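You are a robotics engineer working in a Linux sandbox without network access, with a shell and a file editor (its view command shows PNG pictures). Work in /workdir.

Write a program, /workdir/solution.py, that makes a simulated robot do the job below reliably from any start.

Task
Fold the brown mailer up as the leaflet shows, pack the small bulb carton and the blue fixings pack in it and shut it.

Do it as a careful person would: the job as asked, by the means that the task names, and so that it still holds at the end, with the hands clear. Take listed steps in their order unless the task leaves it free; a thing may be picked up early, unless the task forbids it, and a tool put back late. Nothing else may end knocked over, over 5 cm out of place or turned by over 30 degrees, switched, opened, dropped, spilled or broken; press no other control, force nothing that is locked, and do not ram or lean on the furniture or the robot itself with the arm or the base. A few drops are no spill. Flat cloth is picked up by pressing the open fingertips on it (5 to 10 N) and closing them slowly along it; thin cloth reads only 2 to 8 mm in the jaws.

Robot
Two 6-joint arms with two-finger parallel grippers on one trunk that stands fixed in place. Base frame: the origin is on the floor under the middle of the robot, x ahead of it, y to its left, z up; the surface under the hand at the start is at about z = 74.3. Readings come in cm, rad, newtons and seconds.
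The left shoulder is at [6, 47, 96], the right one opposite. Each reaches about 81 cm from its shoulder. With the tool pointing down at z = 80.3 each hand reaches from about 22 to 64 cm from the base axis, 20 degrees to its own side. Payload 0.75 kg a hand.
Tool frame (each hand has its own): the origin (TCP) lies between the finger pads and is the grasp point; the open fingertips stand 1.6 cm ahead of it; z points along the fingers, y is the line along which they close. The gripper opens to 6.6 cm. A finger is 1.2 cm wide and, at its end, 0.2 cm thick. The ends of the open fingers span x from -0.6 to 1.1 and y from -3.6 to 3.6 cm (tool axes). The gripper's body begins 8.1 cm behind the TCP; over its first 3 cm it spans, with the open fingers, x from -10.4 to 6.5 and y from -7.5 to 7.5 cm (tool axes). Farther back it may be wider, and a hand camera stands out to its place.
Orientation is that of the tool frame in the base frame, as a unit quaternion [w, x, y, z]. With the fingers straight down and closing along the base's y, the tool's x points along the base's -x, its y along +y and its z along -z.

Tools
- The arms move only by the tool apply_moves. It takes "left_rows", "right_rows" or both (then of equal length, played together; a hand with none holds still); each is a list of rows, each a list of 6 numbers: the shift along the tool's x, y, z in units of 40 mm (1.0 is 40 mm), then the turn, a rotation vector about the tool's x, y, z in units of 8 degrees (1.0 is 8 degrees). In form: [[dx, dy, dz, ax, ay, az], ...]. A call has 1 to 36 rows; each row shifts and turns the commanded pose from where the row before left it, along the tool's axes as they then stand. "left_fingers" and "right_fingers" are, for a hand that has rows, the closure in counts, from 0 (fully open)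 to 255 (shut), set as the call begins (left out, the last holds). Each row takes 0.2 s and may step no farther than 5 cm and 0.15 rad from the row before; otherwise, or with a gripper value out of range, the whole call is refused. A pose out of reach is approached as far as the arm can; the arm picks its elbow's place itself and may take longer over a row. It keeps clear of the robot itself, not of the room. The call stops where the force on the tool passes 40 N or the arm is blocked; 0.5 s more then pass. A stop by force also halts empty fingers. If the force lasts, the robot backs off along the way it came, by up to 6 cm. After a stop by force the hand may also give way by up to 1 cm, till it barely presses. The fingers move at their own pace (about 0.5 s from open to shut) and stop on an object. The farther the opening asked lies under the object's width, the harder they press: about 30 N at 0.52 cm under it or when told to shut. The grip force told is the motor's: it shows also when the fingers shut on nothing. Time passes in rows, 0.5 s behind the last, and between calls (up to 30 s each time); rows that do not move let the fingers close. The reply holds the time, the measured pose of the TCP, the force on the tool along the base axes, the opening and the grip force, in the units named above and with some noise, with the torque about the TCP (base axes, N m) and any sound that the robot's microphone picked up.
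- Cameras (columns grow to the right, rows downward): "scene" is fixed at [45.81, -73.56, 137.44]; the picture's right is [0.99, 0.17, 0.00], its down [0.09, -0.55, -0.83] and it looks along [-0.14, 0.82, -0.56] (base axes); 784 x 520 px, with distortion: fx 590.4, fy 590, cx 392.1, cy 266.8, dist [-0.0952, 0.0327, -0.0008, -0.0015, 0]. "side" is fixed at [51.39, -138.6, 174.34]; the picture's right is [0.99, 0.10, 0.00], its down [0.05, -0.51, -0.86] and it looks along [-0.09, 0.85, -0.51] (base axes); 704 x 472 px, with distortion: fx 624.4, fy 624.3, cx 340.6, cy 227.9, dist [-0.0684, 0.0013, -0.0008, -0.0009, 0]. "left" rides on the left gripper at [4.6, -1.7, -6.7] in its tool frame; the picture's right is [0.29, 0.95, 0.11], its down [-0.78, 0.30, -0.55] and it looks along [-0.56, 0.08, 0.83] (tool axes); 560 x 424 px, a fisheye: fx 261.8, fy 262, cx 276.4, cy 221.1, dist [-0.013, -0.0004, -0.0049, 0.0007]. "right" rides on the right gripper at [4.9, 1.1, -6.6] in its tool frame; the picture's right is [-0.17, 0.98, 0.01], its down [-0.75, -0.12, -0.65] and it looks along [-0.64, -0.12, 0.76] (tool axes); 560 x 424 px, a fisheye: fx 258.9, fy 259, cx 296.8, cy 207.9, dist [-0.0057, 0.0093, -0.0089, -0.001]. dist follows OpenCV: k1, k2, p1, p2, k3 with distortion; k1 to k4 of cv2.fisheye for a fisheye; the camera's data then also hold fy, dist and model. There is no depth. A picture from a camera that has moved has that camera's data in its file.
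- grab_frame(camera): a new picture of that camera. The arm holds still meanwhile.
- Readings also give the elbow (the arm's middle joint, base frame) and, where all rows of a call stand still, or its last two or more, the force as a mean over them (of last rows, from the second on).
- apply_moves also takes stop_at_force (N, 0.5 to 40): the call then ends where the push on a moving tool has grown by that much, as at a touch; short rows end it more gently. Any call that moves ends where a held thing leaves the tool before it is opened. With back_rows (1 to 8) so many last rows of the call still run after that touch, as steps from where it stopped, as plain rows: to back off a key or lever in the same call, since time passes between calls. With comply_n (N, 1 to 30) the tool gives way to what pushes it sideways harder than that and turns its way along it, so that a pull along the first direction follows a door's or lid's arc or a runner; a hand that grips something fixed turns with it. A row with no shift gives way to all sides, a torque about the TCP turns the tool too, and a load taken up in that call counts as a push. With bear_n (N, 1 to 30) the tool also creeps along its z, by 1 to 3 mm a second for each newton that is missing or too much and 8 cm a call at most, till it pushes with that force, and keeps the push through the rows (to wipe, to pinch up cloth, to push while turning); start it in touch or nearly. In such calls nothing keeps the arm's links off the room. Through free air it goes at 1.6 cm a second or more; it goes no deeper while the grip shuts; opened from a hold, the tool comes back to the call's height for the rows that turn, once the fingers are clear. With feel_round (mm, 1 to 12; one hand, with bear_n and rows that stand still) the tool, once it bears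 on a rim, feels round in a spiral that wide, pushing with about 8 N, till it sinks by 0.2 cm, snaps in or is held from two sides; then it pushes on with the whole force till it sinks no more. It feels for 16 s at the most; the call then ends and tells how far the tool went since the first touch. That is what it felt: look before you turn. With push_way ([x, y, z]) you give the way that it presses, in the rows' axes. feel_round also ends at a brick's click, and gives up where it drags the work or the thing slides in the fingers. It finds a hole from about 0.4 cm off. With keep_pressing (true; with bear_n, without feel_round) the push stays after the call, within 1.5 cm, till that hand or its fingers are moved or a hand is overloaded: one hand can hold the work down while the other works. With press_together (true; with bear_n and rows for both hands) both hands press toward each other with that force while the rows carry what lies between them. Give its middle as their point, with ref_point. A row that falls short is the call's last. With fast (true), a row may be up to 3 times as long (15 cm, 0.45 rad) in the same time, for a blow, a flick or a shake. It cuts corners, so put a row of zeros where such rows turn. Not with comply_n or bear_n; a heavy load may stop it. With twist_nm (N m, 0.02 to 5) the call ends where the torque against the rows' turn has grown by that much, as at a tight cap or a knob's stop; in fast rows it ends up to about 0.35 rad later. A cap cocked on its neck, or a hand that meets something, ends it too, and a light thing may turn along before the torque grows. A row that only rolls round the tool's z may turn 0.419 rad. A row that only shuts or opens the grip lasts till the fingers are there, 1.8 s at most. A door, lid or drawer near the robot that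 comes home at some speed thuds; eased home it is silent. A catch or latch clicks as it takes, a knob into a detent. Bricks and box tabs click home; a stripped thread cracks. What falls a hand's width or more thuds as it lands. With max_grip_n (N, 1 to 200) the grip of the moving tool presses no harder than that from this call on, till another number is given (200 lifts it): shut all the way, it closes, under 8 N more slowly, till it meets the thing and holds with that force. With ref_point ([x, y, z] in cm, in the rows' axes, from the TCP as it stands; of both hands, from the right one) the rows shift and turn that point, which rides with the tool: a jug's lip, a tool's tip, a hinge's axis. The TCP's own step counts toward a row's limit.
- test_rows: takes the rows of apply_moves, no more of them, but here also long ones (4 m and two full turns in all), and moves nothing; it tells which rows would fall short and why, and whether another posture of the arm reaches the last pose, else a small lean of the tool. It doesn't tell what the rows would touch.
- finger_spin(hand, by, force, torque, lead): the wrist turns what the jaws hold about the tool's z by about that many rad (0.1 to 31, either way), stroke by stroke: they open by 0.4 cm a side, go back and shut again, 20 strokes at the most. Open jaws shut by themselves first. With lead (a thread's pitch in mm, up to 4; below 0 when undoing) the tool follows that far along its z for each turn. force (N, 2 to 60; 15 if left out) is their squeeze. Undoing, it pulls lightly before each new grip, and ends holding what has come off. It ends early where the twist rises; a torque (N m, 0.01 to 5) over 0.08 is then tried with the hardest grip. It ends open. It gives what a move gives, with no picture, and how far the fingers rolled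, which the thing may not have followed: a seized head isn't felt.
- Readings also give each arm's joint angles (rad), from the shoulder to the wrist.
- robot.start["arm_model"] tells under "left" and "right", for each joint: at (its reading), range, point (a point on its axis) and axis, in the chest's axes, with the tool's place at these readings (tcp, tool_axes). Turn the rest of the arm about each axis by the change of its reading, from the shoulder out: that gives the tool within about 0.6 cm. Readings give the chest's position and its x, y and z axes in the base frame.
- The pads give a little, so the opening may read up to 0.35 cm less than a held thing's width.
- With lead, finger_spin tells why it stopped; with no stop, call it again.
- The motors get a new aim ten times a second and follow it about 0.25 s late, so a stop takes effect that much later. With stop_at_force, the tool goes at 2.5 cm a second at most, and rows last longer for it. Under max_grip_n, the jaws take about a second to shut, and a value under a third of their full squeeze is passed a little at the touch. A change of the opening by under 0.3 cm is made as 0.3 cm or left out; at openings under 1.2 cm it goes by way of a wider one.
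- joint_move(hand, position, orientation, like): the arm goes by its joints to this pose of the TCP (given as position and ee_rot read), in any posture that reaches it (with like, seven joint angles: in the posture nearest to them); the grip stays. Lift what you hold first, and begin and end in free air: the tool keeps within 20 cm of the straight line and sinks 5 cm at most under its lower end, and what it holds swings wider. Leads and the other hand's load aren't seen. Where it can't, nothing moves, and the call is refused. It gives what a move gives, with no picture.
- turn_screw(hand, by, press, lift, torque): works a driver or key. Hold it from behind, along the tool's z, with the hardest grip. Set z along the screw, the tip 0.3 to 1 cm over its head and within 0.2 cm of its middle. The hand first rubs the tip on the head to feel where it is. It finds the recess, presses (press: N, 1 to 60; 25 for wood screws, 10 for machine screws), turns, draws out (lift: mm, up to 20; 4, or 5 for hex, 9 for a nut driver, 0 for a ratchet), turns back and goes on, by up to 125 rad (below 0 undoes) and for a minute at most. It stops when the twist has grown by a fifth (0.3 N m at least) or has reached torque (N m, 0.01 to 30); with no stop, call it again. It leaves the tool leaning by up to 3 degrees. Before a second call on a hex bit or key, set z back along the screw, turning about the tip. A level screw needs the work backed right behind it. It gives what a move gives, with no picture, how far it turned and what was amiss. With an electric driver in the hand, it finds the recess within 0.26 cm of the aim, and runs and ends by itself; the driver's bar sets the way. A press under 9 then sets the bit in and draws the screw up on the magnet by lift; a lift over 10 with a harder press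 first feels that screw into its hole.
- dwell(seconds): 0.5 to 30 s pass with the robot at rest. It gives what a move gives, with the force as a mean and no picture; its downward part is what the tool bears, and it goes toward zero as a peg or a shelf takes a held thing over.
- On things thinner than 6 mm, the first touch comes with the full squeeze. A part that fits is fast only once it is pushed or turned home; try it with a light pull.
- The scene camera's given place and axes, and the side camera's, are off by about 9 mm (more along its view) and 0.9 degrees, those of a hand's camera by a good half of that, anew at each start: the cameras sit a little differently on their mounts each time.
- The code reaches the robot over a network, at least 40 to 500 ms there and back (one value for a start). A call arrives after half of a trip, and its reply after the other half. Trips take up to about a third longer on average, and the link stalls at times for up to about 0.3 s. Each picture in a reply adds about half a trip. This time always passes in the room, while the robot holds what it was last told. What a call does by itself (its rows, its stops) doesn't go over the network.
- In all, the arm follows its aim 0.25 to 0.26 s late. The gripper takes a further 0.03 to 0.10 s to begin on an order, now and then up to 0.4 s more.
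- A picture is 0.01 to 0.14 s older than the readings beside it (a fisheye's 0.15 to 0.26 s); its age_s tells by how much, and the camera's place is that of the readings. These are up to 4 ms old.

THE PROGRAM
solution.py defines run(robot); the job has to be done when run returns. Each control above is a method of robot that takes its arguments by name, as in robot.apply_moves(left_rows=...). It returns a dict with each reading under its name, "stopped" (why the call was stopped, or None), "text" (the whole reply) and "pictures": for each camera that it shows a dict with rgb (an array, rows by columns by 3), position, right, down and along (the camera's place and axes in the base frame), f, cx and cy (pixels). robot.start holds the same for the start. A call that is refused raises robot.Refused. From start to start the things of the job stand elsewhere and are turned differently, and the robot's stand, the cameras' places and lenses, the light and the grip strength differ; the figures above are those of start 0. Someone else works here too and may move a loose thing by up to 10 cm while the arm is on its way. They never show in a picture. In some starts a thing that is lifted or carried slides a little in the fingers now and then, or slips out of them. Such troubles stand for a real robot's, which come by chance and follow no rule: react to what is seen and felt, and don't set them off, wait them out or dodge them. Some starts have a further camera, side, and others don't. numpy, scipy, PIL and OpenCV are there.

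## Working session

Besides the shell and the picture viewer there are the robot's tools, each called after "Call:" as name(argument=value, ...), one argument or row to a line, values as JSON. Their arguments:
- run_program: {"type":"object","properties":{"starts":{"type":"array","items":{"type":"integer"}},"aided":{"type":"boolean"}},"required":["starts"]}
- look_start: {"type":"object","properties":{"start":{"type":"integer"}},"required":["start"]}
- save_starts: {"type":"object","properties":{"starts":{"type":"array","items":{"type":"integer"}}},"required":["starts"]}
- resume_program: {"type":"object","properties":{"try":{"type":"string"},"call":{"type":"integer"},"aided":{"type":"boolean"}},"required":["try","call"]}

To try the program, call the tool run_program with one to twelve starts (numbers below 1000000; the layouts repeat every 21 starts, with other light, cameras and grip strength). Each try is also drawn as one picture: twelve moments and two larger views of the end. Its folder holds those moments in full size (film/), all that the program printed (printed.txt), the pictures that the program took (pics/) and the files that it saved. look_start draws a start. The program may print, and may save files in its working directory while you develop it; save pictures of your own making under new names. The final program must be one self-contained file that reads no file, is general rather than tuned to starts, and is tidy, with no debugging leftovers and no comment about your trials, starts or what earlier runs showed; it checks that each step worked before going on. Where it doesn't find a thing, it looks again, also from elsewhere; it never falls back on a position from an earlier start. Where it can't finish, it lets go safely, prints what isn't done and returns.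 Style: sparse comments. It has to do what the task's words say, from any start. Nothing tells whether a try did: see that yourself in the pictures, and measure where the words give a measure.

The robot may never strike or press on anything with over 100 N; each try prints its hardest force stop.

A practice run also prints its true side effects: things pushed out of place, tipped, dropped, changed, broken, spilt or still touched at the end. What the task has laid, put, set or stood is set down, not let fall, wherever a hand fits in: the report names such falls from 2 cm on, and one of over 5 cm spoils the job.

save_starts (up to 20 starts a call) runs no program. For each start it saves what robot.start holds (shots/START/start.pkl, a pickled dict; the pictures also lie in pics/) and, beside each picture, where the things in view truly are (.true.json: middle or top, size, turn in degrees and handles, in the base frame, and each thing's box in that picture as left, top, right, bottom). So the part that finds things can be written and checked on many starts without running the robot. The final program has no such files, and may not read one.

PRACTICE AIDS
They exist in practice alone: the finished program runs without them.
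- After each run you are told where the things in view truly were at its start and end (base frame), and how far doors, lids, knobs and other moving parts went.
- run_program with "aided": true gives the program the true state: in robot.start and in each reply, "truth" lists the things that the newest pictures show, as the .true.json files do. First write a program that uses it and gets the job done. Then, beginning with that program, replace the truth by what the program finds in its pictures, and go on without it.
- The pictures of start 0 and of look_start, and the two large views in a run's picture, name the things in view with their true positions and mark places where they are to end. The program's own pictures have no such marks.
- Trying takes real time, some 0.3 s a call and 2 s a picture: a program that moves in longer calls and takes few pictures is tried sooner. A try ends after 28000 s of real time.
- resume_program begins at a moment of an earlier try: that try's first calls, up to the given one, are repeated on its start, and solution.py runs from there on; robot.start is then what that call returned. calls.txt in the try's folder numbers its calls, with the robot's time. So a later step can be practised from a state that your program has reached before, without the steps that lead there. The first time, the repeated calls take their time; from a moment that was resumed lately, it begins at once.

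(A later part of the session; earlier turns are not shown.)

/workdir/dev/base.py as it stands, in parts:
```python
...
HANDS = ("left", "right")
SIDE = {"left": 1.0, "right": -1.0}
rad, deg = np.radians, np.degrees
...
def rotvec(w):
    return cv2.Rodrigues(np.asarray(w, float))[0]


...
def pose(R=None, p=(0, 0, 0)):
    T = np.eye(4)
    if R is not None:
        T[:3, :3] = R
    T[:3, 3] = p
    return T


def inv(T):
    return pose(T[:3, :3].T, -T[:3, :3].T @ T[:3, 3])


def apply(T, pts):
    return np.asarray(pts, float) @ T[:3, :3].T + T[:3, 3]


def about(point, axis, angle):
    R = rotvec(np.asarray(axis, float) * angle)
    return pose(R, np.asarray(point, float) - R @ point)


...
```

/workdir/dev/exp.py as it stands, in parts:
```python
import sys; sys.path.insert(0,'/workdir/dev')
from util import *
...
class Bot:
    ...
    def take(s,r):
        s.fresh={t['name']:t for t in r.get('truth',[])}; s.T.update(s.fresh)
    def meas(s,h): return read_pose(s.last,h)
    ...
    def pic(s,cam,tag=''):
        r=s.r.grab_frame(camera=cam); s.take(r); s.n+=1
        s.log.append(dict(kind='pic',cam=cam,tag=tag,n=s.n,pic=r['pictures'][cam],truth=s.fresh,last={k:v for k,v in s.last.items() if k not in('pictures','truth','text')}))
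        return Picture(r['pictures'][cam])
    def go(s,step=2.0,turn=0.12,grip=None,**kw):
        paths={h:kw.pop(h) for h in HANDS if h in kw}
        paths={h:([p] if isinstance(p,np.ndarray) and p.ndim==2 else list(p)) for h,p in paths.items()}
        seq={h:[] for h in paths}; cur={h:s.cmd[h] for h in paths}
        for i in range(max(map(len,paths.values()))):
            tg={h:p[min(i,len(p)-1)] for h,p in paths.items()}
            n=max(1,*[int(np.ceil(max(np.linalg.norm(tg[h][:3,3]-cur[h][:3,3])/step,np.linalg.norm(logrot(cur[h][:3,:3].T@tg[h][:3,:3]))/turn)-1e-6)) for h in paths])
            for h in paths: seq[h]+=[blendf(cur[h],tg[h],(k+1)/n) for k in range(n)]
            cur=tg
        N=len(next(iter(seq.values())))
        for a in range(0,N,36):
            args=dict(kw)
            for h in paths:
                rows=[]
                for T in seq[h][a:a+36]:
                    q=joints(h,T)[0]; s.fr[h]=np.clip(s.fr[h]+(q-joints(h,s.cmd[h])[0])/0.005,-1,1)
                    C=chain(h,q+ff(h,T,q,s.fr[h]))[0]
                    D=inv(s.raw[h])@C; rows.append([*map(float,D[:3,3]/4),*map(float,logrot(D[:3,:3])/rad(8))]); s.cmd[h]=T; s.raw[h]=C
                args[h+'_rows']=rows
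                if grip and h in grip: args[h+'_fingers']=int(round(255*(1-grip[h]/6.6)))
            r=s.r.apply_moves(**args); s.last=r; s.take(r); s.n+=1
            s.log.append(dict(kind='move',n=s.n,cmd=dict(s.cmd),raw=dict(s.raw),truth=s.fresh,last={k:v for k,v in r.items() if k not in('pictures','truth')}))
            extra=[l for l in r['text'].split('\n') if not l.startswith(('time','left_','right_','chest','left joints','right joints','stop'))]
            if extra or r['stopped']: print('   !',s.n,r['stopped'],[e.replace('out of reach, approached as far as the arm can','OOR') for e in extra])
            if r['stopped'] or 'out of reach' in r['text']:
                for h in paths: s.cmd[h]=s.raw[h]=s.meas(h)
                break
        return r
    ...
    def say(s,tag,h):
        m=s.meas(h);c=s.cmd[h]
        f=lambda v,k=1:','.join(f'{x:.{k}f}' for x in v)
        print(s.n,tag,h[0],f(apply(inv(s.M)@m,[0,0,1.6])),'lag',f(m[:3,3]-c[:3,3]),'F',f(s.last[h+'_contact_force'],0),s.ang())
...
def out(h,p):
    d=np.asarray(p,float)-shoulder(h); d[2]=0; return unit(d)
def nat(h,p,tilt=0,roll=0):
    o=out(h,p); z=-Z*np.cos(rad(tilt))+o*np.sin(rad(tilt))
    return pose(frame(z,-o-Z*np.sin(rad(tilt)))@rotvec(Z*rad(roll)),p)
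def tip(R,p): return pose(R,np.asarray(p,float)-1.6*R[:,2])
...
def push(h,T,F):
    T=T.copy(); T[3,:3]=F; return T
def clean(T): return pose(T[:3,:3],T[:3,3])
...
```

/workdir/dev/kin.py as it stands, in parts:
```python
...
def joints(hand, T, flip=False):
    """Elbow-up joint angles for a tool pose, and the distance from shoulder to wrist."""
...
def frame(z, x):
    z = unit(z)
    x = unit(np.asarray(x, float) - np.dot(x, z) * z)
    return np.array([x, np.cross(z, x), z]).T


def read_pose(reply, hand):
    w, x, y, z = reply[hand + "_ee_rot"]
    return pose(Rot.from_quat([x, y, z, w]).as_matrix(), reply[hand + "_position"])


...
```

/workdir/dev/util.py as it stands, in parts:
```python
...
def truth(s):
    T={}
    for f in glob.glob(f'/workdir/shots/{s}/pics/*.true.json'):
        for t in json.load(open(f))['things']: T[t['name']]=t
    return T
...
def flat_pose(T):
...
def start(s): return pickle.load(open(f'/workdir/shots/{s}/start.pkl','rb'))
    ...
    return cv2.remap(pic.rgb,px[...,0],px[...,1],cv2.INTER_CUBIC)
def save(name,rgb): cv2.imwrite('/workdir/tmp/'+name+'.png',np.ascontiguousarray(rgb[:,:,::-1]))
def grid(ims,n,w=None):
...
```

Call:
run_program(
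  starts=[7],
  aided=true,
)

```text
start 7: the program ran to its end; ended at 36 s after 27 calls; force stops 0; side effects: none; picture: runs/013_start7/film.png
truly, at the start (base frame, cm): brown mailer middle [37.5, 1.9, 74.7], turned -97.0 degrees; small bulb carton middle [43.1, -37.7, 76.2], turned -83.0 degrees; brown mailer inside top [37.9, 1.8, 74.9], turned -97.0 degrees; blue fixings pack middle [31.7, 23.7, 75.5], turned -77.0 degrees; brown mailer right inner wall middle [35.4, -16.7, 74.7], turned to 0.0 degrees (shut 90.0, open 0.0); brown mailer right wall top middle [35.8, -13.5, 74.7], turned to 0.0 degrees (shut 90.0, open 0.0); brown mailer right outer wall middle [36.2, -10.3, 74.7], turned to -0.0 degrees (shut 90.0, open 0.0); brown mailer left front ear middle [30.7, 14.1, 74.7], turned to -0.0 degrees (shut 90.0, open 0.0); brown mailer right back ear middle [44.4, -10.3, 74.7], turned to 0.0 degrees (shut 90.0, open 0.0); brown mailer left outer wall middle [38.9, 14.0, 74.7], turned to -0.0 degrees (shut 90.0, open 0.0); brown mailer left wall top middle [39.3, 17.3, 74.7], turned to 0.0 degrees (shut 90.0, open 0.0); brown mailer left inner wall middle [39.7, 20.4, 74.7], turned to 0.0 degrees (shut 90.0, open 0.0); brown mailer right front ear middle [28.1, -8.5, 74.7], turned to -0.0 degrees (shut 90.0, open 0.0); brown mailer front wall middle [29.3, 2.8, 74.7], turned to 0.0 degrees (shut 90.0, open 0.0); brown mailer left back ear middle [46.9, 12.2, 74.7], turned to 0.0 degrees (shut 90.0, open 0.0); brown mailer right lid wing middle [52.8, -10.3, 74.7], turned to 0.0 degrees (shut 90.0, open 0.0)
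truly, at the end (base frame, cm): brown mailer middle [37.6, 1.7, 74.8], turned -96.0 degrees; small bulb carton middle [43.1, -37.7, 76.2], turned -83.0 degrees; brown mailer inside top [38.0, 1.7, 74.9], turned -96.0 degrees; blue fixings pack middle [31.7, 23.7, 75.5], turned -77.0 degrees; brown mailer left outer wall middle [38.9, 13.9, 74.8], turned to 0.0 degrees (shut 90.0, open 0.0); brown mailer back wall middle [45.9, 0.8, 74.8], turned to 0.0 degrees (shut 90.0, open 0.0); brown mailer front wall middle [29.4, 2.6, 74.8], turned to -0.0 degrees (shut 90.0, open 0.0); brown mailer left back ear middle [47.0, 12.1, 74.8], turned to 0.0 degrees (shut 90.0, open 0.0); brown mailer left front ear middle [30.7, 13.9, 74.8], turned to 0.0 degrees (shut 90.0, open 0.0); brown mailer left wall top middle [39.3, 17.1, 74.8], turned to -0.0 degrees (shut 90.0, open 0.0); brown mailer right front ear middle [28.3, -8.7, 74.8], turned to 0.0 degrees (shut 90.0, open 0.0); brown mailer left inner wall middle [39.6, 20.3, 74.8], turned to -0.0 degrees (shut 90.0, open 0.0); brown mailer right outer wall middle [36.3, -10.5, 74.8], turned to 0.0 degrees (shut 90.0, open 0.0); brown mailer lid middle [54.0, -0.1, 74.8], turned to 0.0 degrees (shut 90.0, open 0.0); brown mailer left lid wing middle [55.2, 10.2, 74.8], turned to 0.0 degrees (shut 90.0, open 0.0); brown mailer right back ear middle [44.5, -10.5, 74.8], turned to 0.0 degrees (shut 90.0, open 0.0)
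truly, parts that move: brown mailer right inner wall turns from 90 (shut) to 0 (open) degrees: 0 at the start, 0 to 0 on the way, -0 at the end; brown mailer right wall top turns from 90 (shut) to 0 (open) degrees: 0 at the start, 0 to 0 on the way, -0 at the end; brown mailer right outer wall turns from 90 (shut) to 0 (open) degrees: -0 at the start, -0 to -0 on the way, 0 at the end; brown mailer left front ear turns from 90 (shut) to 0 (open) degrees: -0 at the start, -0 to -0 on the way, 0 at the end; brown mailer right back ear turns from 90 (shut) to 0 (open) degrees: 0 at the start, 0 to 0 on the way, 0 at the end; brown mailer left outer wall turns from 90 (shut) to 0 (open) degrees: -0 at the start, -0 to -0 on the way, 0 at the end; brown mailer left wall top turns from 90 (shut) to 0 (open) degrees: 0 at the start, 0 to 0 on the way, -0 at the end; brown mailer left inner wall turns from 90 (shut) to 0 (open) degrees: 0 at the start, 0 to 0 on the way, -0 at the end
```

```bash
cd /workdir; dev/o -z 25 -w 480
```

```text
== runs/013_start7
[ 0.73 0.21 1.42 -0. 1.52 0.73] [ 1.25 0.56 1.36 -0.26 1.18 3.03]
 ! 3 None ['right hand OOR: row 2 (row 2: joint 6 at its end (1 is at the shoulder); short by 0.6 cm and 0.017 rad)']
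3 1 r -10.5,-3.8,4.0 lag 0.0,0.0,0.0 F 0,1,2 M[37.5, 1.9, 74.7] -97.0 t0 
 ! 4 None ['right hand OOR: row 5 (row 5: joint 6 at its end (1 is at the shoulder); short by 0.6 cm and 0.017 rad)']
4 0.2 r -10.3,-3.7,2.1 lag 0.0,0.0,0.0 F -1,-1,3 
 ! 5 None ["right hand OOR: row 2 (row 2: the arm would meet the robot's body; short by 0.5 cm and 0.017 rad)"]
5 -0.1 r -10.3,-3.6,1.9 lag 0.0,0.0,0.0 F -1,-2,2 
 ! 6 None ["right hand OOR: row 1 (row 1: the arm would meet the robot's body; short by 1.5 cm and 0.035 rad)"]
6 down r -10.3,-3.7,1.6 lag 0.0,0.0,0.0 F 0,-1,3 
8 pre r -8.2,-4.2,0.6 lag 1.4,-0.4,0.5 F -3,-5,4 M[37.6, 1.9, 74.8] -96.0 t0 
9 -1 r -8.2,-4.3,0.6 lag 1.4,-0.5,0.4 F -3,-5,1 
10 0 r -8.2,-4.3,0.7 lag 1.4,-0.5,0.3 F -1,-5,-1 
12 1 r -8.2,-4.4,0.7 lag 1.4,-0.6,0.2 F 2,5,-2 M[37.6, 1.8, 74.8] -96.0 t0 
13 2 r -8.2,-4.4,0.7 lag 1.4,-0.7,0.1 F 2,2,-4 
14 3 r -8.1,-4.4,1.0 lag 1.5,-0.6,0.4 F 3,6,-4 M[37.6, 1.7, 74.8] -96.0 t0 
15 5 r -8.0,-4.4,1.2 lag 1.6,-0.6,0.3 F 2,3,-5 
16 8 r -8.0,-4.3,1.5 lag 1.6,-0.5,0.3 F 2,5,-5 
18 15 r -7.9,-4.4,2.1 lag 1.5,-0.6,0.3 F 0,3,-5 
19 25 r -7.7,-4.1,3.2 lag 1.4,-0.3,0.5 F 1,4,-3 
20 40 r -7.3,-4.0,4.2 lag 1.0,-0.2,0.2 F -0,0,-5 
21 55 r -6.8,-3.9,5.3 lag 0.4,0.0,0.2 F -1,0,-4 
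22 70 r -5.9,-3.6,6.2 lag 0.1,0.3,0.5 F -0,-1,-5 
24 rel r -11.4,-3.7,6.8 lag 0.2,0.3,0.5 F 4,11,-3 
 ! 25 None ['right hand OOR: row 1 (row 1: joint 6 at its end (1 is at the shoulder); short by 2.3 cm and 0.035 rad)']
25 r -11.4,-3.6,6.8 lag 0.0,0.0,0.0 F 2,4,0 
6
```

```bash
cd /workdir; cat > dev/model.py <<'E'
from kin import *

CARD = 0.3


def _panels():
    """name: parent, hinge point, hinge axis, outline; all in the flat blank's frame."""
    def both(half):
        return half + [(u, -v) for u, v in half[::-1]]
    notch = [(-11.15 + 0.95 * np.sin(a), 0.95 * np.cos(a)) for a in rad([0, 35, 70])]
    P = {
        "base": (None, None, None, both([(5.4, 9.33), (-5.4, 9.33)])),
        "front": ("base", (-5.4, 0), Y, both([(-5.4, 8.99), (-11.15, 8.99)] + notch)),
        "back": ("base", (5.4, 0), -Y, both([(11.22, 8.99), (5.4, 8.99)])),
        "lid": ("back", (11.22, 0), -Y, both([(21.71, 8.2), (11.22, 8.2)])),
        "tuck": ("lid", (21.71, 0), -Y, both([(26.83, 5.4), (26.7, 6.3), (26.1, 7.2), (25, 7.6), (21.71, 7.75)])),
    }
    ear = [(5.65, 8.99), (10.95, 8.99), (10.8, 11.3), (9.3, 13.75), (6.1, 13.75), (5.65, 13.2)]
    wing = [(11.4, 8.2), (21, 8.2), (19.7, 12.46), (16.5, 12.46), (14.2, 11.9), (13, 11.1), (12.1, 10.1), (11.5, 9)]
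    inner = [(-5.15, 15.82), (5.15, 15.82), (4.87, 21.25), (-4.87, 21.25)]
    for hand, s in SIDE.items():
        for name, parent, v, outline in (
                ("back ear", "back", 8.99, ear),
                ("front ear", "front", 8.99, [(-a, b) for a, b in ear[::-1]]),
                ("wing", "lid", 8.2, wing),
                ("outer", "base", 9.33, [(-5.55, 9.33), (5.55, 9.33), (5.55, 15.14), (-5.55, 15.14)]),
                ("top", hand + " outer", 15.14, [(-5.15, 15.14), (5.15, 15.14), (5.15, 15.82), (-5.15, 15.82)]),
                ("inner", hand + " top", 15.82, inner)):
            P[hand + " " + name] = (parent, (0, s * v), s * X, [(a, s * b) for a, b in outline][::int(s)])
    return P


PANELS = _panels()
HINGES = list(PANELS)[1:]


def fold(angles):
    """Pose of each panel in the mailer's frame for hinge angles in degrees."""
    F = {"base": np.eye(4)}
    for name in HINGES:
        parent, point, axis, _ = PANELS[name]
        F[name] = F[parent] @ about([*point, CARD / 2], axis, rad(angles.get(name, 0.0)))
    return F
E
cat > dev/clear.py <<'E'
from model import *
import itertools
BOX={'rail':((-3.2,1.6),(-7.5,7.5),(-10.5,-7.2)),'d405':((-11,-3),(-2.3,2.3),(-13.5,-8.5)),'cam':((2,6.3),(-2,2),(-9.3,-6.7)),'motor':((-3,2.5),(-2.5,2.5),(-22,-10))}
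def edgepts(b,d=1.0):
    P=[]
    for k in range(3):
        a,c=[i for i in range(3) if i!=k]
        for p,q in itertools.product(b[a],b[c]):
            for t in np.linspace(*b[k],int((b[k][1]-b[k][0])/d)+2):
                v=np.zeros(3); v[k]=t; v[a]=p; v[c]=q; P.append(v)
    return np.array(P)
PTS={n:edgepts(b) for n,b in BOX.items()}
def fingers(g,z0=0):
    P=[]
    for d in np.arange(z0,8.8,.5):
        yo=np.interp(d,[0,3,5,6.7,8.8],[.2,1.4,2.2,2.55,2.6]); yi=np.interp(d,[0,.6,8.8],[0,0,1.15])
        x0=np.interp(d,[0,6.6,8.8],[-.15,-3.1,-3.1]); x1=np.interp(d,[0,4.7,6.6,8.8],[1.05,1.55,2.3,2.3])
        for s in (1,-1):
            for x in (x0,x1):
                for y in (yi,yo): P.append((x,s*(g/2+y),1.6-d))
    return np.array(P)
def sdbox(P,b):
    b=np.array(b); q=np.abs(P-b.mean(1))-(b[:,1]-b[:,0])/2
    return np.linalg.norm(np.maximum(q,0),axis=1)+np.minimum(q.max(1),0)
def parts(g,z0=0): return {**PTS,'fing':fingers(g,z0)}
def hands(Tl,Tr,gl=6.6,gr=6.6):
    best=(99,'')
    for A,B,g,t in ((Tl,Tr,gl,'lr'),(Tr,Tl,gr,'rl')):
        D=inv(B)@A
        for n,P in parts(g).items():
            Q=apply(D,P)
            for m,b in BOX.items(): best=min(best,(sdbox(Q,b).min(),f'{t[0]}.{n}/{t[1]}.{m}'))
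    d=np.linalg.norm(apply(Tl,fingers(gl))[:,None]-apply(Tr,fingers(gr))[None],axis=2).min()
    return min(best,(d,'fing/fing'))
def platform(T,g=6.6):
    return min((sdbox(apply(T,P),((-40,17),(-70,70),(79.3,83.3))).min(),n) for n,P in parts(g).items())
def table(T,z): return min((apply(T,P)[:,2].min()-z,n) for n,P in PTS.items())
def panelpts(name,d=.7):
    o=np.array(PANELS[name][3]); P=[]
    for a,b in zip(o,np.roll(o,-1,0)):
        n=int(np.linalg.norm(b-a)/d)+1; P+=[a+(b-a)*t/n for t in range(n)]
    for u in np.arange(o[:,0].min(),o[:,0].max(),1.2):
        for v in np.arange(o[:,1].min(),o[:,1].max(),1.2):
            if cv2.pointPolygonTest(o.astype(np.float32),(u,v),False)>0: P.append((u,v))
    return np.c_[np.array(P),np.full(len(P),.15)]
PP={n:panelpts(n) for n in PANELS}
def sdfinger(Q,g):
    d=1.6-Q[:,2]; y=np.abs(Q[:,1])-g/2
    yo=np.interp(d,[0,3,5,6.7,8.8],[.2,1.4,2.2,2.55,2.6]); yi=np.interp(d,[0,.6,8.8],[0,0,1.15])
    x0=np.interp(d,[0,6.6,8.8],[-.15,-3.1,-3.1]); x1=np.interp(d,[0,4.7,6.6,8.8],[1.05,1.55,2.3,2.3])
    q=np.stack([np.maximum((y-yo)*.92,yi-y),np.maximum((x0-Q[:,0])*.92,Q[:,0]-x1),np.maximum(-d,d-8.8)],1)
    return np.linalg.norm(np.maximum(q,0),axis=1)+np.minimum(q.max(1),0)
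def card(T,M,angles,g,skip=()):
    F=fold(angles); best=(99,'')
    for n in PANELS:
        Q=apply(inv(T)@M@F[n],PP[n])
        for m,b in BOX.items(): best=min(best,(sdbox(Q,b).min()-.15,m+'/'+n))
        if n not in skip: best=min(best,(sdfinger(Q,g).min()-.15,'fing/'+n))
    return best
def armcheck(h,T):
    q,far=joints(h,T); w=[]
    if far>58.8: w.append(f'far {far:.1f}')
    if q[1]>1.18: w.append(f'q1 {q[1]:.2f}')
    if abs(q[3])>2.95: w.append(f'q3 {q[3]:.2f}')
    if abs(q[5])>2.95: w.append(f'q5 {q[5]:.2f}')
    if abs(q[4])<0.12: w.append(f'q4 {q[4]:.2f}')
    return w
E
cat > dev/dry.py <<'E'
import sys; sys.path.insert(0,'/workdir/dev'); sys.path.insert(0,'/workdir')
from exp import *
import clear, solution
S=int(sys.argv[1])
class Fake:
    def __init__(s):
        s.start=start(S); s.tr=list(truth(S).values()); s.start['truth']=s.tr; s.n=0; s.z=flat_pose(truth(S))[2,3]
        s.T={h:pose(np.diag([-1,1,-1.]),read_pose(s.start,h)[:3,3]+.65*Z) for h in HANDS}; s.g={h:6.6 for h in HANDS}; s.t=0
    def reply(s):
        r=dict(s.start); r['text']='time'; r['stopped']=None; r['time']=s.t
        for h in HANDS:
            T=clean(s.bot.cmd[h]); r[h+'_position']=list(T[:3,3]); r[h+'_ee_rot']=list(np.roll(Rot.from_matrix(T[:3,:3]).as_quat(),1)); r[h+'_opening']=s.g[h]
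        return r
    def grab_frame(s,camera): s.n+=1; return dict(pictures={camera:s.start['pictures'].get(camera,s.start['pictures']['scene'])},truth=s.tr)
    def dwell(s,seconds): s.n+=1; s.t+=seconds; return s.reply()
    def apply_moves(s,**k):
        s.n+=1; W={}; N=len(k.get('left_rows') or k['right_rows']); s.t+=.7+.2*N
        for h in HANDS:
            if h+'_fingers' in k: s.g[h]=6.6*(1-k[h+'_fingers']/255)
        def note(key,v,lim):
            if v[0]<lim and v<W.get(key,(99,'')): W[key]=(round(float(v[0]),1),v[1])
        for i in range(N):
            for h in HANDS:
                if h+'_rows' in k:
                    r=np.array(k[h+'_rows'][i]); q0=joints(h,s.T[h])[0]; s.T[h]=s.T[h]@pose(rotvec(r[3:]*rad(8)),r[:3]*4)
                    for w in clear.armcheck(h,s.T[h]): W[h[0]+w.split()[0]]=w.split()[1]
                    dq=np.abs(joints(h,s.T[h])[0]-q0).max()
                    if dq>.6: W[h[0]+'jump']=round(float(dq),1)
                    note(h[0]+'plat',clear.platform(s.T[h],s.g[h]),1); note(h[0]+'tab',clear.table(s.T[h],s.z),1.5)
            note('hands',clear.hands(s.T['left'],s.T['right'],s.g['left'],s.g['right']),2)
        if W: sys.__stdout__.write(f'call {s.n}: {W}\n')
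        return s.reply()
import os,contextlib,io
os.chdir('/workdir/tmp'); r=Fake(); b=Bot(r); r.bot=b
with contextlib.redirect_stdout(io.StringIO() if len(sys.argv)<3 else sys.stdout): solution.main(b)
print('calls',r.n,'time',round(r.t))
E
python3 dev/dry.py 7 | head -8
cat dev/head.txt - > solution.py <<'E'
def main(b):
    b.M=M=flat_pose(b.T); W=lambda *p: apply(M,p); U,V=M[:3,0],M[:3,1]
    RL=frame(-Z+.55*out('left',W(14,7,0)),V)
    def Rr(t): return frame(V*np.sin(rad(t))+.2*U-Z*np.cos(rad(t)),-U)
    def F(p,g=3,t=14):
        RR=Rr(t); yy=RR[:,1]*np.sign(RR[:,1]@V); return tip(RR,p+yy*g/2-1.05*RR[:,0])
    u=18
    b.go(left=tip(RL,W(14,7,4)),right=F(W(u,-13.3,4)),step=3,grip={'right':3,'left':6.6})
    for z in (1,0.2,-0.1):
        b.go(left=tip(RL,W(14,7,z+.4)),right=F(W(u,-13.3,z)),step=.5);  b.say(z,'right')
    b.go(right=push('',F(W(u,-13.3,-0.2)),-1*Z)); b.say('down','right')
    b.pic('right')
    b.go(right=push('',F(W(u,-12.4,-0.2)),4*V),step=.2); b.say('pre','right')
    arc=lambda a,r: W(u,-8.2-r*np.cos(rad(a)),r*np.sin(rad(a)))
    for a,f in ((-1,4),(0,4),(2,4),(4,4),(8,4),(15,4),(25,4),(40,3),(55,2),(70,0),(90,0)):
        b.go(right=push('right',F(arc(a,4.1)),f*(arc(a,0)-arc(a,1))),step=.04 if a<6 else .3); b.say(a,'right')
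        if a in (0,8): b.pic('right')
    b.pic('right')
    b.go(right=[F(arc(90,8)),F(arc(20,7))]); b.say('rel','right')
    b.go(right=F(arc(15,6),0,20),grip={'right':0}); b.say('','right')
    b.pic('right'); b.pic('scene')
E
python3 dev/dry.py 7
```

```text
call 1: {'rq5': '3.03'}
call 2: {'rq5': '3.09'}
call 3: {'rq5': '3.12', 'rplat': (-0.1, 'rail')}
call 4: {'rq5': '3.12', 'rplat': (-0.3, 'rail')}
call 5: {'rq5': '3.12', 'rplat': (-0.3, 'rail')}
call 6: {'rq5': '3.13', 'rplat': (-0.4, 'rail')}
call 8: {'rq5': '3.10', 'rplat': (0.0, 'rail')}
call 9: {'rq5': '3.10'}
calls 25 time 28
```

Call:
run_program(
  starts=[7],
  aided=true,
)

```text
start 7: the program ran to its end; ended at 30 s after 25 calls; force stops 0; side effects: spares box back is still touched; picture: runs/014_start7/film.png
truly, at the start (base frame, cm): brown mailer middle [37.5, 1.9, 74.7], turned -97.0 degrees; small bulb carton middle [43.1, -37.7, 76.2], turned -83.0 degrees; brown mailer inside top [37.9, 1.8, 74.9], turned -97.0 degrees; blue fixings pack middle [31.7, 23.7, 75.5], turned -77.0 degrees; brown mailer right inner wall middle [35.4, -16.7, 74.7], turned to 0.0 degrees (shut 90.0, open 0.0); brown mailer right wall top middle [35.8, -13.5, 74.7], turned to 0.0 degrees (shut 90.0, open 0.0); brown mailer right outer wall middle [36.2, -10.3, 74.7], turned to -0.0 degrees (shut 90.0, open 0.0); brown mailer left front ear middle [30.7, 14.1, 74.7], turned to -0.0 degrees (shut 90.0, open 0.0); brown mailer right back ear middle [44.4, -10.3, 74.7], turned to 0.0 degrees (shut 90.0, open 0.0); brown mailer left outer wall middle [38.9, 14.0, 74.7], turned to -0.0 degrees (shut 90.0, open 0.0); brown mailer left wall top middle [39.3, 17.3, 74.7], turned to 0.0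 degrees (shut 90.0, open 0.0); brown mailer left inner wall middle [39.7, 20.4, 74.7], turned to 0.0 degrees (shut 90.0, open 0.0); brown mailer right front ear middle [28.1, -8.5, 74.7], turned to -0.0 degrees (shut 90.0, open 0.0); brown mailer front wall middle [29.3, 2.8, 74.7], turned to 0.0 degrees (shut 90.0, open 0.0); brown mailer left back ear middle [46.9, 12.2, 74.7], turned to 0.0 degrees (shut 90.0, open 0.0); brown mailer right lid wing middle [52.8, -10.3, 74.7], turned to 0.0 degrees (shut 90.0, open 0.0)
truly, at the end (base frame, cm): brown mailer middle [38.4, 1.0, 74.8], turned -95.0 degrees; small bulb carton middle [43.1, -37.7, 76.2], turned -83.0 degrees; brown mailer inside top [38.8, 1.0, 74.9], turned -95.0 degrees; blue fixings pack middle [31.7, 23.7, 75.5], turned -77.0 degrees; brown mailer right lid wing middle [53.9, -10.7, 74.8], turned to 0.2 degrees (shut 90.0, open 0.0); brown mailer left lid wing middle [55.7, 9.9, 74.8], turned to 0.2 degrees (shut 90.0, open 0.0); brown mailer left back ear middle [47.5, 11.6, 74.8], turned to 0.3 degrees (shut 90.0, open 0.0); brown mailer lid middle [54.7, -0.4, 74.8], turned to 0.3 degrees (shut 90.0, open 0.0); brown mailer back wall middle [46.6, 0.3, 74.7], turned to -0.0 degrees (shut 90.0, open 0.0); brown mailer right back ear middle [45.5, -11.0, 74.8], turned to 0.0 degrees (shut 90.0, open 0.0); brown mailer tuck flap middle [62.5, -1.1, 74.8], turned to 0.1 degrees (shut 90.0, open 0.0); brown mailer left outer wall middle [39.4, 13.2, 74.8], turned to 0.0 degrees (shut 90.0, open 0.0); brown mailer left wall top middle [39.7, 16.4, 74.8], turned to -0.0 degrees (shut 90.0, open 0.0); brown mailer left inner wall middle [40.0, 19.6, 74.8], turned to -0.0 degrees (shut 90.0, open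 0.0); brown mailer right wall top middle [37.0, -14.4, 74.8], turned to -0.0 degrees (shut 90.0, open 0.0); brown mailer right outer wall middle [37.3, -11.2, 74.8], turned to 0.0 degrees (shut 90.0, open 0.0)
truly, parts that move: brown mailer right inner wall turns from 90 (shut) to 0 (open) degrees: 0 at the start, 0 to 0 on the way, 0 at the end; brown mailer right wall top turns from 90 (shut) to 0 (open) degrees: 0 at the start, 0 to 0 on the way, -0 at the end; brown mailer right outer wall turns from 90 (shut) to 0 (open) degrees: -0 at the start, -0 to -0 on the way, 0 at the end; brown mailer left front ear turns from 90 (shut) to 0 (open) degrees: -0 at the start, -0 to -0 on the way, -0 at the end; brown mailer right back ear turns from 90 (shut) to 0 (open) degrees: 0 at the start, 0 to 0 on the way, 0 at the end; brown mailer left outer wall turns from 90 (shut) to 0 (open) degrees: -0 at the start, -0 to -0 on the way, 0 at the end; brown mailer left wall top turns from 90 (shut) to 0 (open) degrees: 0 at the start, 0 to 0 on the way, -0 at the end; brown mailer left inner wall turns from 90 (shut) to 0 (open) degrees: 0 at the start, 0 to 0 on the way, -0 at the end
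```

```bash
cd /workdir; dev/o -z 25 -w 480
```

```text
== runs/014_start7
2 1 r 19.1,-11.7,1.7 lag 0.0,0.2,0.1 F 3,1,2 M[37.6, 1.8, 74.8] -97.0 t0 
3 0.2 r 19.0,-11.7,0.8 lag 0.0,0.2,0.1 F 2,2,3 M[37.9, 1.6, 74.8] -97.0 t0 
4 -0.1 r 19.1,-11.7,0.8 lag 0.1,0.1,0.3 F 0,-1,5 M[38.0, 1.5, 74.8] -97.0 t0 
5 down r 19.1,-11.8,0.5 lag 0.1,0.1,0.2 F -3,-4,9 
7 pre r 19.5,-11.6,0.5 lag 0.4,-0.6,0.2 F -9,-13,6 M[38.1, 1.3, 74.8] -96.0 t0 
8 -1 r 19.6,-11.5,0.6 lag 0.5,-0.7,0.1 F -11,-15,5 M[38.2, 1.2, 74.8] -96.0 t0 
9 0 r 19.6,-11.6,0.6 lag 0.5,-0.7,0.0 F -10,-14,2 
11 2 r 20.0,-11.4,1.0 lag 0.8,-0.6,0.3 F 5,-5,-0 M[38.3, 1.0, 74.8] -95.0 t0 rw=5
12 4 r 20.0,-11.4,1.0 lag 0.8,-0.6,0.1 F 3,-4,-2 rw=5
13 8 r 19.9,-11.4,1.1 lag 0.8,-0.6,-0.0 F 12,-0,-5 rw=6
15 15 r 19.7,-11.4,1.3 lag 0.6,-0.7,-0.3 F 7,-3,-5 M[38.3, 1.1, 74.8] -95.0 t0 rw=7
16 25 r 17.6,-9.0,1.9 lag -1.2,1.6,-0.4 F 0,0,-5 M[38.4, 1.0, 74.8] -95.0 t0 
17 40 r 18.1,-8.9,2.9 lag -0.8,1.1,-0.3 F 0,-1,-5 
18 55 r 18.5,-8.7,3.6 lag -0.5,0.5,-0.3 F -10,-8,2 
19 70 r 18.9,-8.2,4.3 lag -0.1,0.0,-0.1 F -11,-8,1 
20 90 r 19.0,-6.8,4.5 lag -0.0,0.0,-0.1 F -11,-9,2 
22 rel r 18.9,-13.3,2.6 lag -0.1,0.1,-0.3 F 11,7,-5 
23 r 19.0,-14.1,1.4 lag -0.0,-0.0,-0.4 F 10,6,-5 
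6
```

View /workdir/tmp/a.png

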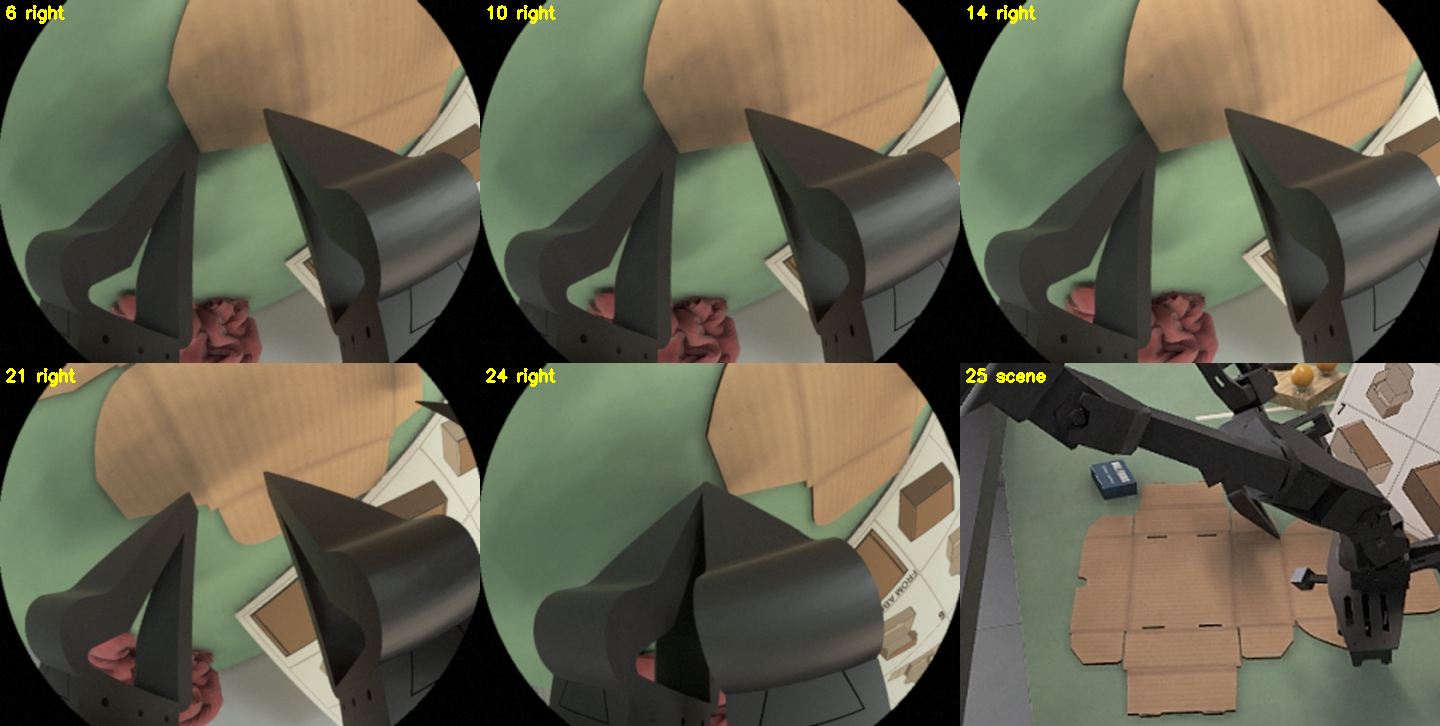

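```bash
cd /workdir; cat dev/head.txt - > solution.py <<'E'
def main(b):
    b.M=M=flat_pose(b.T); W=lambda *p: apply(b.M,p); U,V=M[:3,0],M[:3,1]
    RL=frame(-Z+.55*out('left',W(14,7,0)),out('left',W(14,7,0)))
    def F(p,t,g=5):
        U,V=b.M[:3,0],b.M[:3,1]
        RR=frame(V*np.sin(rad(t))-Z*np.cos(rad(t)),-U); yy=RR[:,1]*np.sign(RR[:,1]@V); return tip(RR,p+yy*g/2-.45*RR[:,0])
    u=17.8
    b.go(left=tip(RL,W(15,6,4)),right=F(W(u,-13.3,4),15),step=3,grip={'right':5,'left':6.6})
    b.go(left=[tip(RL,W(15,6,.3)),push('',tip(RL,W(15,6,.3)),-8*Z)],step=.5); b.say('hold','left')
    b.pic('right')
    arc=lambda a,r: W(u,-8.2-r*np.cos(rad(a)),r*np.sin(rad(a)))
    def rep(tag):
        m=b.meas('right'); yy=m[:3,1]*np.sign(m[:3,1]@V); p=apply(inv(b.M),apply(m,[.45,0,1.6])-2.5*yy); a=b.fresh.get('brown mailer right lid wing',{'now':-1})['now']
        print(f"{tag}: t{b.last['time']:.0f} v{p[1]:.2f} z{p[2]:.2f} a{a} h{4.26*np.sin(rad(a)):.2f} Fz{b.last['right_contact_force'][2]:.0f}",end=' | ')
    for t,f in ((15,3),(15,10),(35,3),(35,10)):
        b.M=flat_pose(b.fresh); print('\n',t,f,b.M[:3,3])
        b.go(right=[F(W(u,-13.3,z),t) for z in (2,1,.6,.3,0,-.2,-.3)]); rep('down')
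        b.go(right=push('',F(W(u,-12.4,-0.2),t),f*V),step=.2); rep('pre')
        for a in (0,3,6):
            b.go(right=push('right',F(arc(a,4.2),t),f*V),step=.05); rep(a)
        print()
        b.last=b.r.dwell(seconds=6); b.take(b.last); rep('dwell')
        for a in (12,20,30):
            b.go(right=push('right',F(arc(a,4.2),t),f*V),step=.2); rep(a)
        b.go(right=[F(arc(30,6),t),F(W(u,-14,3),t)]); b.pic('right')
E
python3 dev/dry.py 7
```

```text
call 1: {'lq5': '-3.14', 'ljump': 6.1}
call 2: {'lq5': '-3.13'}
calls 47 time 87
```

Call:
run_program(
  starts=[7],
  aided=true,
)

```text
start 7: the program crashed; ended at 47 s after 24 calls; force stops 0; side effects: none; picture: runs/015_start7/film.png
truly, at the start (base frame, cm): brown mailer middle [37.5, 1.9, 74.7], turned -97.0 degrees; small bulb carton middle [43.1, -37.7, 76.2], turned -83.0 degrees; brown mailer inside top [37.9, 1.8, 74.9], turned -97.0 degrees; blue fixings pack middle [31.7, 23.7, 75.5], turned -77.0 degrees; brown mailer right inner wall middle [35.4, -16.7, 74.7], turned to 0.0 degrees (shut 90.0, open 0.0); brown mailer right wall top middle [35.8, -13.5, 74.7], turned to 0.0 degrees (shut 90.0, open 0.0); brown mailer right outer wall middle [36.2, -10.3, 74.7], turned to -0.0 degrees (shut 90.0, open 0.0); brown mailer left front ear middle [30.7, 14.1, 74.7], turned to -0.0 degrees (shut 90.0, open 0.0); brown mailer right back ear middle [44.4, -10.3, 74.7], turned to 0.0 degrees (shut 90.0, open 0.0); brown mailer left outer wall middle [38.9, 14.0, 74.7], turned to -0.0 degrees (shut 90.0, open 0.0); brown mailer left wall top middle [39.3, 17.3, 74.7], turned to 0.0 degrees (shut 90.0, open 0.0); brown mailer left inner wall middle [39.7, 20.4, 74.7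], turned to 0.0 degrees (shut 90.0, open 0.0); brown mailer right front ear middle [28.1, -8.5, 74.7], turned to -0.0 degrees (shut 90.0, open 0.0); brown mailer front wall middle [29.3, 2.8, 74.7], turned to 0.0 degrees (shut 90.0, open 0.0); brown mailer left back ear middle [46.9, 12.2, 74.7], turned to 0.0 degrees (shut 90.0, open 0.0); brown mailer right lid wing middle [52.8, -10.3, 74.7], turned to 0.0 degrees (shut 90.0, open 0.0)
truly, at the end (base frame, cm): brown mailer middle [37.5, 1.9, 74.7], turned -97.0 degrees; small bulb carton middle [43.1, -37.7, 76.2], turned -83.0 degrees; brown mailer inside top [37.9, 1.8, 74.9], turned -97.0 degrees; blue fixings pack middle [31.7, 23.7, 75.5], turned -77.0 degrees; brown mailer left lid wing middle [55.1, 10.2, 74.7], turned to 0.0 degrees (shut 90.0, open 0.0); brown mailer right lid wing middle [52.8, -10.3, 74.7], turned to 0.0 degrees (shut 90.0, open 0.0); brown mailer lid middle [53.9, 0.0, 74.7], turned to -0.0 degrees (shut 90.0, open 0.0); brown mailer left back ear middle [46.9, 12.2, 74.7], turned to 0.0 degrees (shut 90.0, open 0.0); brown mailer back wall middle [45.8, 0.9, 74.7], turned to -0.0 degrees (shut 90.0, open 0.0); brown mailer right back ear middle [44.4, -10.3, 74.7], turned to 0.0 degrees (shut 90.0, open 0.0); brown mailer tuck flap middle [61.6, -0.9, 74.7], turned to -0.0 degrees (shut 90.0, open 0.0); brown mailer left outer wall middle [38.9, 14.0, 74.7], turned to -0.0 degrees (shut 90.0, open 0.0); brown mailer right outer wall middle [36.2, -10.3, 74.7], turned to -0.0 degrees (shut 90.0, open 0.0); brown mailer left wall top middle [39.3, 17.3, 74.7], turned to 0.0 degrees (shut 90.0, open 0.0); brown mailer right wall top middle [35.8, -13.5, 74.7], turned to 0.0 degrees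 (shut 90.0, open 0.0); brown mailer left inner wall middle [39.7, 20.4, 74.7], turned to 0.0 degrees (shut 90.0, open 0.0)
truly, parts that move: brown mailer right inner wall turns from 90 (shut) to 0 (open) degrees: 0 at the start, 0 to 0 on the way, 0 at the end; brown mailer right wall top turns from 90 (shut) to 0 (open) degrees: 0 at the start, 0 to 0 on the way, 0 at the end; brown mailer right outer wall turns from 90 (shut) to 0 (open) degrees: -0 at the start, -0 to -0 on the way, -0 at the end; brown mailer left front ear turns from 90 (shut) to 0 (open) degrees: -0 at the start, -0 to -0 on the way, -0 at the end; brown mailer right back ear turns from 90 (shut) to 0 (open) degrees: 0 at the start, 0 to 0 on the way, 0 at the end; brown mailer left outer wall turns from 90 (shut) to 0 (open) degrees: -0 at the start, -0 to -0 on the way, -0 at the end; brown mailer left wall top turns from 90 (shut) to 0 (open) degrees: 0 at the start, 0 to 0 on the way, 0 at the end; brown mailer left inner wall turns from 90 (shut) to 0 (open) degrees: 0 at the start, 0 to 0 on the way, 0 at the end
Traceback (most recent call last):
  File "solution.py", line 7, in run
    try: main(b)
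         ~~~~^^^
  File "solution.py", line 33, in main
    b.go(right=[F(arc(30,6),t),F(W(u,-14,3),t)]); b.pic('right')
    ~~~~^^^^^^^^^^^^^^^^^^^^^^^^^^^^^^^^^^^^^^^^
  File "/workdir/dev/exp.py", line 44, in go
    r=s.r.apply_moves(**args); s.last=r; s.take(r); s.n+=1
Refused: row 1 steps farther than a row can; nothing moved
```

```bash
cd /workdir; dev/o
```

```text
== runs/015_start7
 ! 1 None ['left hand OOR: row 21 (row 21: joint 6 at its end (1 is at the shoulder); short by 0.5 cm and 0.035 rad)']
 ! 2 None ['left hand OOR: row 6 (row 6: joint 6 at its end (1 is at the shoulder); short by 0.5 cm and 0.017 rad)']
2 hold l 15.6,5.5,3.0 lag 0.0,0.0,0.0 F -1,2,3 M[37.5, 1.9, 74.7] -97.0 t0 

 15 3 [37.54 1.86 74.57]
down: t9 v-13.02 z0.63 a0.0 h0.00 Fz2 | pre: t11 v-11.09 z0.84 a0.0 h0.00 Fz1 | 0: t12 v-11.03 z1.19 a0.0 h0.00 Fz-0 | 3: t14 v-11.13 z1.14 a0.0 h0.00 Fz-3 | 6: t16 v-11.11 z1.41 a0.0 h0.00 Fz-5 | 
dwell: t22 v-11.11 z1.41 a0.0 h0.00 Fz-5 | 12: t23 v-11.08 z1.86 a0.0 h0.00 Fz-5 | 20: t25 v-11.03 z2.24 a0.0 h0.00 Fz-5 | 30: t26 v-10.77 z3.00 a0.0 h0.00 Fz-4 | 
 15 10 [37.54 1.86 74.57]
down: t29 v-13.05 z0.41 a0.0 h0.00 Fz3 | pre: t31 v-8.62 z1.31 a0.0 h0.00 Fz2 | 0: t33 v-8.43 z1.88 a0.0 h0.00 Fz1 | 3: t34 v-8.42 z1.94 a0.0 h0.00 Fz-1 | 6: t36 v-8.41 z1.94 a0.0 h0.00 Fz-4 | 
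dwell: t42 v-8.41 z1.94 a0.0 h0.00 Fz-5 | 12: t44 v-8.42 z2.33 a0.0 h0.00 Fz-4 | 20: t45 v-8.48 z2.72 a0.0 h0.00 Fz-4 | 30: t46 v-8.15 z3.39 a0.0 h0.00 Fz-5 | 
```

```bash
cd /workdir; python3 - <<'E'
s=open('solution.py').read()
s=s.replace("RL=frame(-Z+.55*out('left',W(14,7,0)),out('left',W(14,7,0)))","RL=nat('left',W(14,7,0),28)[:3,:3]")
s=s.replace("b.go(right=[F(arc(30,6),t),F(W(u,-14,3),t)]);","b.go(right=[F(arc(30,6),t),F(W(u,-14,3),t)],step=.5);")
open('solution.py','w').write(s)
E
python3 dev/dry.py 7
```

```text
calls 47 time 89
```

Call:
run_program(
  starts=[7],
  aided=true,
)

```text
start 7: the program ran to its end; ended at 91 s after 47 calls; force stops 0; side effects: spares box lid is still touched; picture: runs/016_start7/film.png
truly, at the start (base frame, cm): brown mailer middle [37.5, 1.9, 74.7], turned -97.0 degrees; small bulb carton middle [43.1, -37.7, 76.2], turned -83.0 degrees; brown mailer inside top [37.9, 1.8, 74.9], turned -97.0 degrees; blue fixings pack middle [31.7, 23.7, 75.5], turned -77.0 degrees; brown mailer right inner wall middle [35.4, -16.7, 74.7], turned to 0.0 degrees (shut 90.0, open 0.0); brown mailer right wall top middle [35.8, -13.5, 74.7], turned to 0.0 degrees (shut 90.0, open 0.0); brown mailer right outer wall middle [36.2, -10.3, 74.7], turned to -0.0 degrees (shut 90.0, open 0.0); brown mailer left front ear middle [30.7, 14.1, 74.7], turned to -0.0 degrees (shut 90.0, open 0.0); brown mailer right back ear middle [44.4, -10.3, 74.7], turned to 0.0 degrees (shut 90.0, open 0.0); brown mailer left outer wall middle [38.9, 14.0, 74.7], turned to -0.0 degrees (shut 90.0, open 0.0); brown mailer left wall top middle [39.3, 17.3, 74.7], turned to 0.0 degrees (shut 90.0, open 0.0); brown mailer left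 inner wall middle [39.7, 20.4, 74.7], turned to 0.0 degrees (shut 90.0, open 0.0); brown mailer right front ear middle [28.1, -8.5, 74.7], turned to -0.0 degrees (shut 90.0, open 0.0); brown mailer front wall middle [29.3, 2.8, 74.7], turned to 0.0 degrees (shut 90.0, open 0.0); brown mailer left back ear middle [46.9, 12.2, 74.7], turned to 0.0 degrees (shut 90.0, open 0.0); brown mailer right lid wing middle [52.8, -10.3, 74.7], turned to 0.0 degrees (shut 90.0, open 0.0)
truly, at the end (base frame, cm): brown mailer middle [38.1, 1.3, 74.8], turned -94.0 degrees; small bulb carton middle [43.1, -37.7, 76.2], turned -83.0 degrees; brown mailer inside top [38.5, 1.3, 74.9], turned -94.0 degrees; blue fixings pack middle [31.7, 23.7, 75.5], turned -77.0 degrees; brown mailer left lid wing middle [55.3, 10.4, 74.8], turned to 0.1 degrees (shut 90.0, open 0.0); brown mailer right lid wing middle [53.8, -9.8, 75.9], turned to 34.4 degrees (shut 90.0, open 0.0); brown mailer lid middle [54.5, 0.1, 74.7], turned to 0.0 degrees (shut 90.0, open 0.0); brown mailer left back ear middle [47.1, 12.0, 74.8], turned to 0.1 degrees (shut 90.0, open 0.0); brown mailer back wall middle [46.4, 0.7, 74.7], turned to -0.0 degrees (shut 90.0, open 0.0); brown mailer tuck flap middle [62.2, -0.5, 74.8], turned to 0.5 degrees (shut 90.0, open 0.0); brown mailer right back ear middle [45.4, -10.6, 74.8], turned to 0.0 degrees (shut 90.0, open 0.0); brown mailer left outer wall middle [39.0, 13.5, 74.8], turned to 0.0 degrees (shut 90.0, open 0.0); brown mailer left wall top middle [39.2, 16.8, 74.8], turned to -0.0 degrees (shut 90.0, open 0.0); brown mailer left inner wall middle [39.5, 19.9, 74.8], turned to -0.0 degrees (shut 90.0, open 0.0); brown mailer right outer wall middle [37.2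, -10.9, 74.8], turned to 0.0 degrees (shut 90.0, open 0.0); brown mailer right wall top middle [36.9, -14.1, 74.8], turned to -0.0 degrees (shut 90.0, open 0.0)
truly, parts that move: brown mailer right inner wall turns from 90 (shut) to 0 (open) degrees: 0 at the start, 0 to 0 on the way, 0 at the end; brown mailer right wall top turns from 90 (shut) to 0 (open) degrees: 0 at the start, 0 to 0 on the way, -0 at the end; brown mailer right outer wall turns from 90 (shut) to 0 (open) degrees: -0 at the start, -0 to -0 on the way, 0 at the end; brown mailer left front ear turns from 90 (shut) to 0 (open) degrees: -0 at the start, -0 to -0 on the way, -0 at the end; brown mailer right back ear turns from 90 (shut) to 0 (open) degrees: 0 at the start, 0 to 0 on the way, 0 at the end; brown mailer left outer wall turns from 90 (shut) to 0 (open) degrees: -0 at the start, -0 to -0 on the way, 0 at the end; brown mailer left wall top turns from 90 (shut) to 0 (open) degrees: 0 at the start, 0 to 0 on the way, -0 at the end; brown mailer left inner wall turns from 90 (shut) to 0 (open) degrees: 0 at the start, 0 to 0 on the way, -0 at the end
```

```bash
cd /workdir; dev/o
```

```text
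== runs/016_start7
2 hold l 15.3,5.6,1.0 lag 0.3,-0.4,0.7 F -4,4,19 M[37.7, 1.7, 74.8] -97.0 t0 

 15 3 [37.71 1.7 74.62]
down: t8 v-13.14 z-0.18 a0.0 h0.00 Fz4 | pre: t9 v-12.75 z-0.18 a0.0 h0.00 Fz4 | 0: t11 v-12.70 z-0.14 a0.3 h0.02 Fz-0 | 3: t12 v-12.65 z0.17 a3.8 h0.28 Fz-2 | 6: t14 v-12.27 z0.44 a1.3 h0.10 Fz-4 | 
dwell: t21 v-10.94 z0.77 a1.3 h0.10 Fz-4 | 12: t22 v-10.95 z0.92 a1.3 h0.10 Fz-5 | 20: t23 v-11.02 z1.28 a1.3 h0.10 Fz-5 | 30: t25 v-10.91 z1.92 a1.3 h0.10 Fz-5 | 
 15 10 [37.88 1.49 74.62]
down: t29 v-13.09 z-0.18 a1.3 h0.10 Fz3 | pre: t31 v-12.58 z-0.04 a3.1 h0.23 Fz2 | 0: t32 v-12.49 z0.13 a4.7 h0.35 Fz-1 | 3: t34 v-12.40 z0.43 a8.6 h0.64 Fz-3 | 6: t35 v-12.41 z0.51 a9.6 h0.71 Fz-6 | 
dwell: t42 v-12.41 z0.52 a9.7 h0.72 Fz-6 | 12: t43 v-12.29 z1.01 a15.3 h1.12 Fz-6 | 20: t45 v-12.02 z1.70 a25.0 h1.80 Fz-4 | 30: t46 v-8.86 z2.71 a71.7 h4.04 Fz-4 | 
 35 3 [38.07 1.34 74.62]
down: t51 v-13.18 z-0.29 a34.0 h2.38 Fz4 | pre: t52 v-11.24 z-0.14 a34.0 h2.38 Fz2 | 0: t54 v-11.11 z0.07 a34.0 h2.38 Fz-2 | 3: t56 v-11.12 z0.14 a34.0 h2.38 Fz-3 | 6: t57 v-11.02 z0.39 a34.0 h2.38 Fz-5 | 
dwell: t64 v-11.01 z0.39 a34.0 h2.38 Fz-5 | 12: t65 v-11.00 z0.83 a34.3 h2.40 Fz-5 | 20: t66 v-11.02 z1.16 a36.8 h2.55 Fz-6 | 30: t68 v-10.79 z1.74 a43.6 h2.94 Fz-7 | 
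 35 10 [38.07 1.34 74.62]
down: t72 v-13.02 z-0.21 a34.0 h2.38 Fz3 | pre: t74 v-9.16 z0.27 a46.5 h3.09 Fz3 | 0: t75 v-9.01 z0.40 a51.4 h3.33 Fz-1 | 3: t77 v-9.05 z0.41 a50.6 h3.29 Fz-6 | 6: t78 v-9.05 z0.48 a52.0 h3.36 Fz-6 | 
dwell: t85 v-9.04 z0.48 a52.2 h3.37 Fz-6 | 12: t86 v-9.05 z0.57 a53.5 h3.42 Fz-9 | 20: t88 v-9.13 z0.80 a55.8 h3.52 Fz-9 | 30: t89 v-9.06 z1.33 a66.3 h3.90 Fz-8 | 
```

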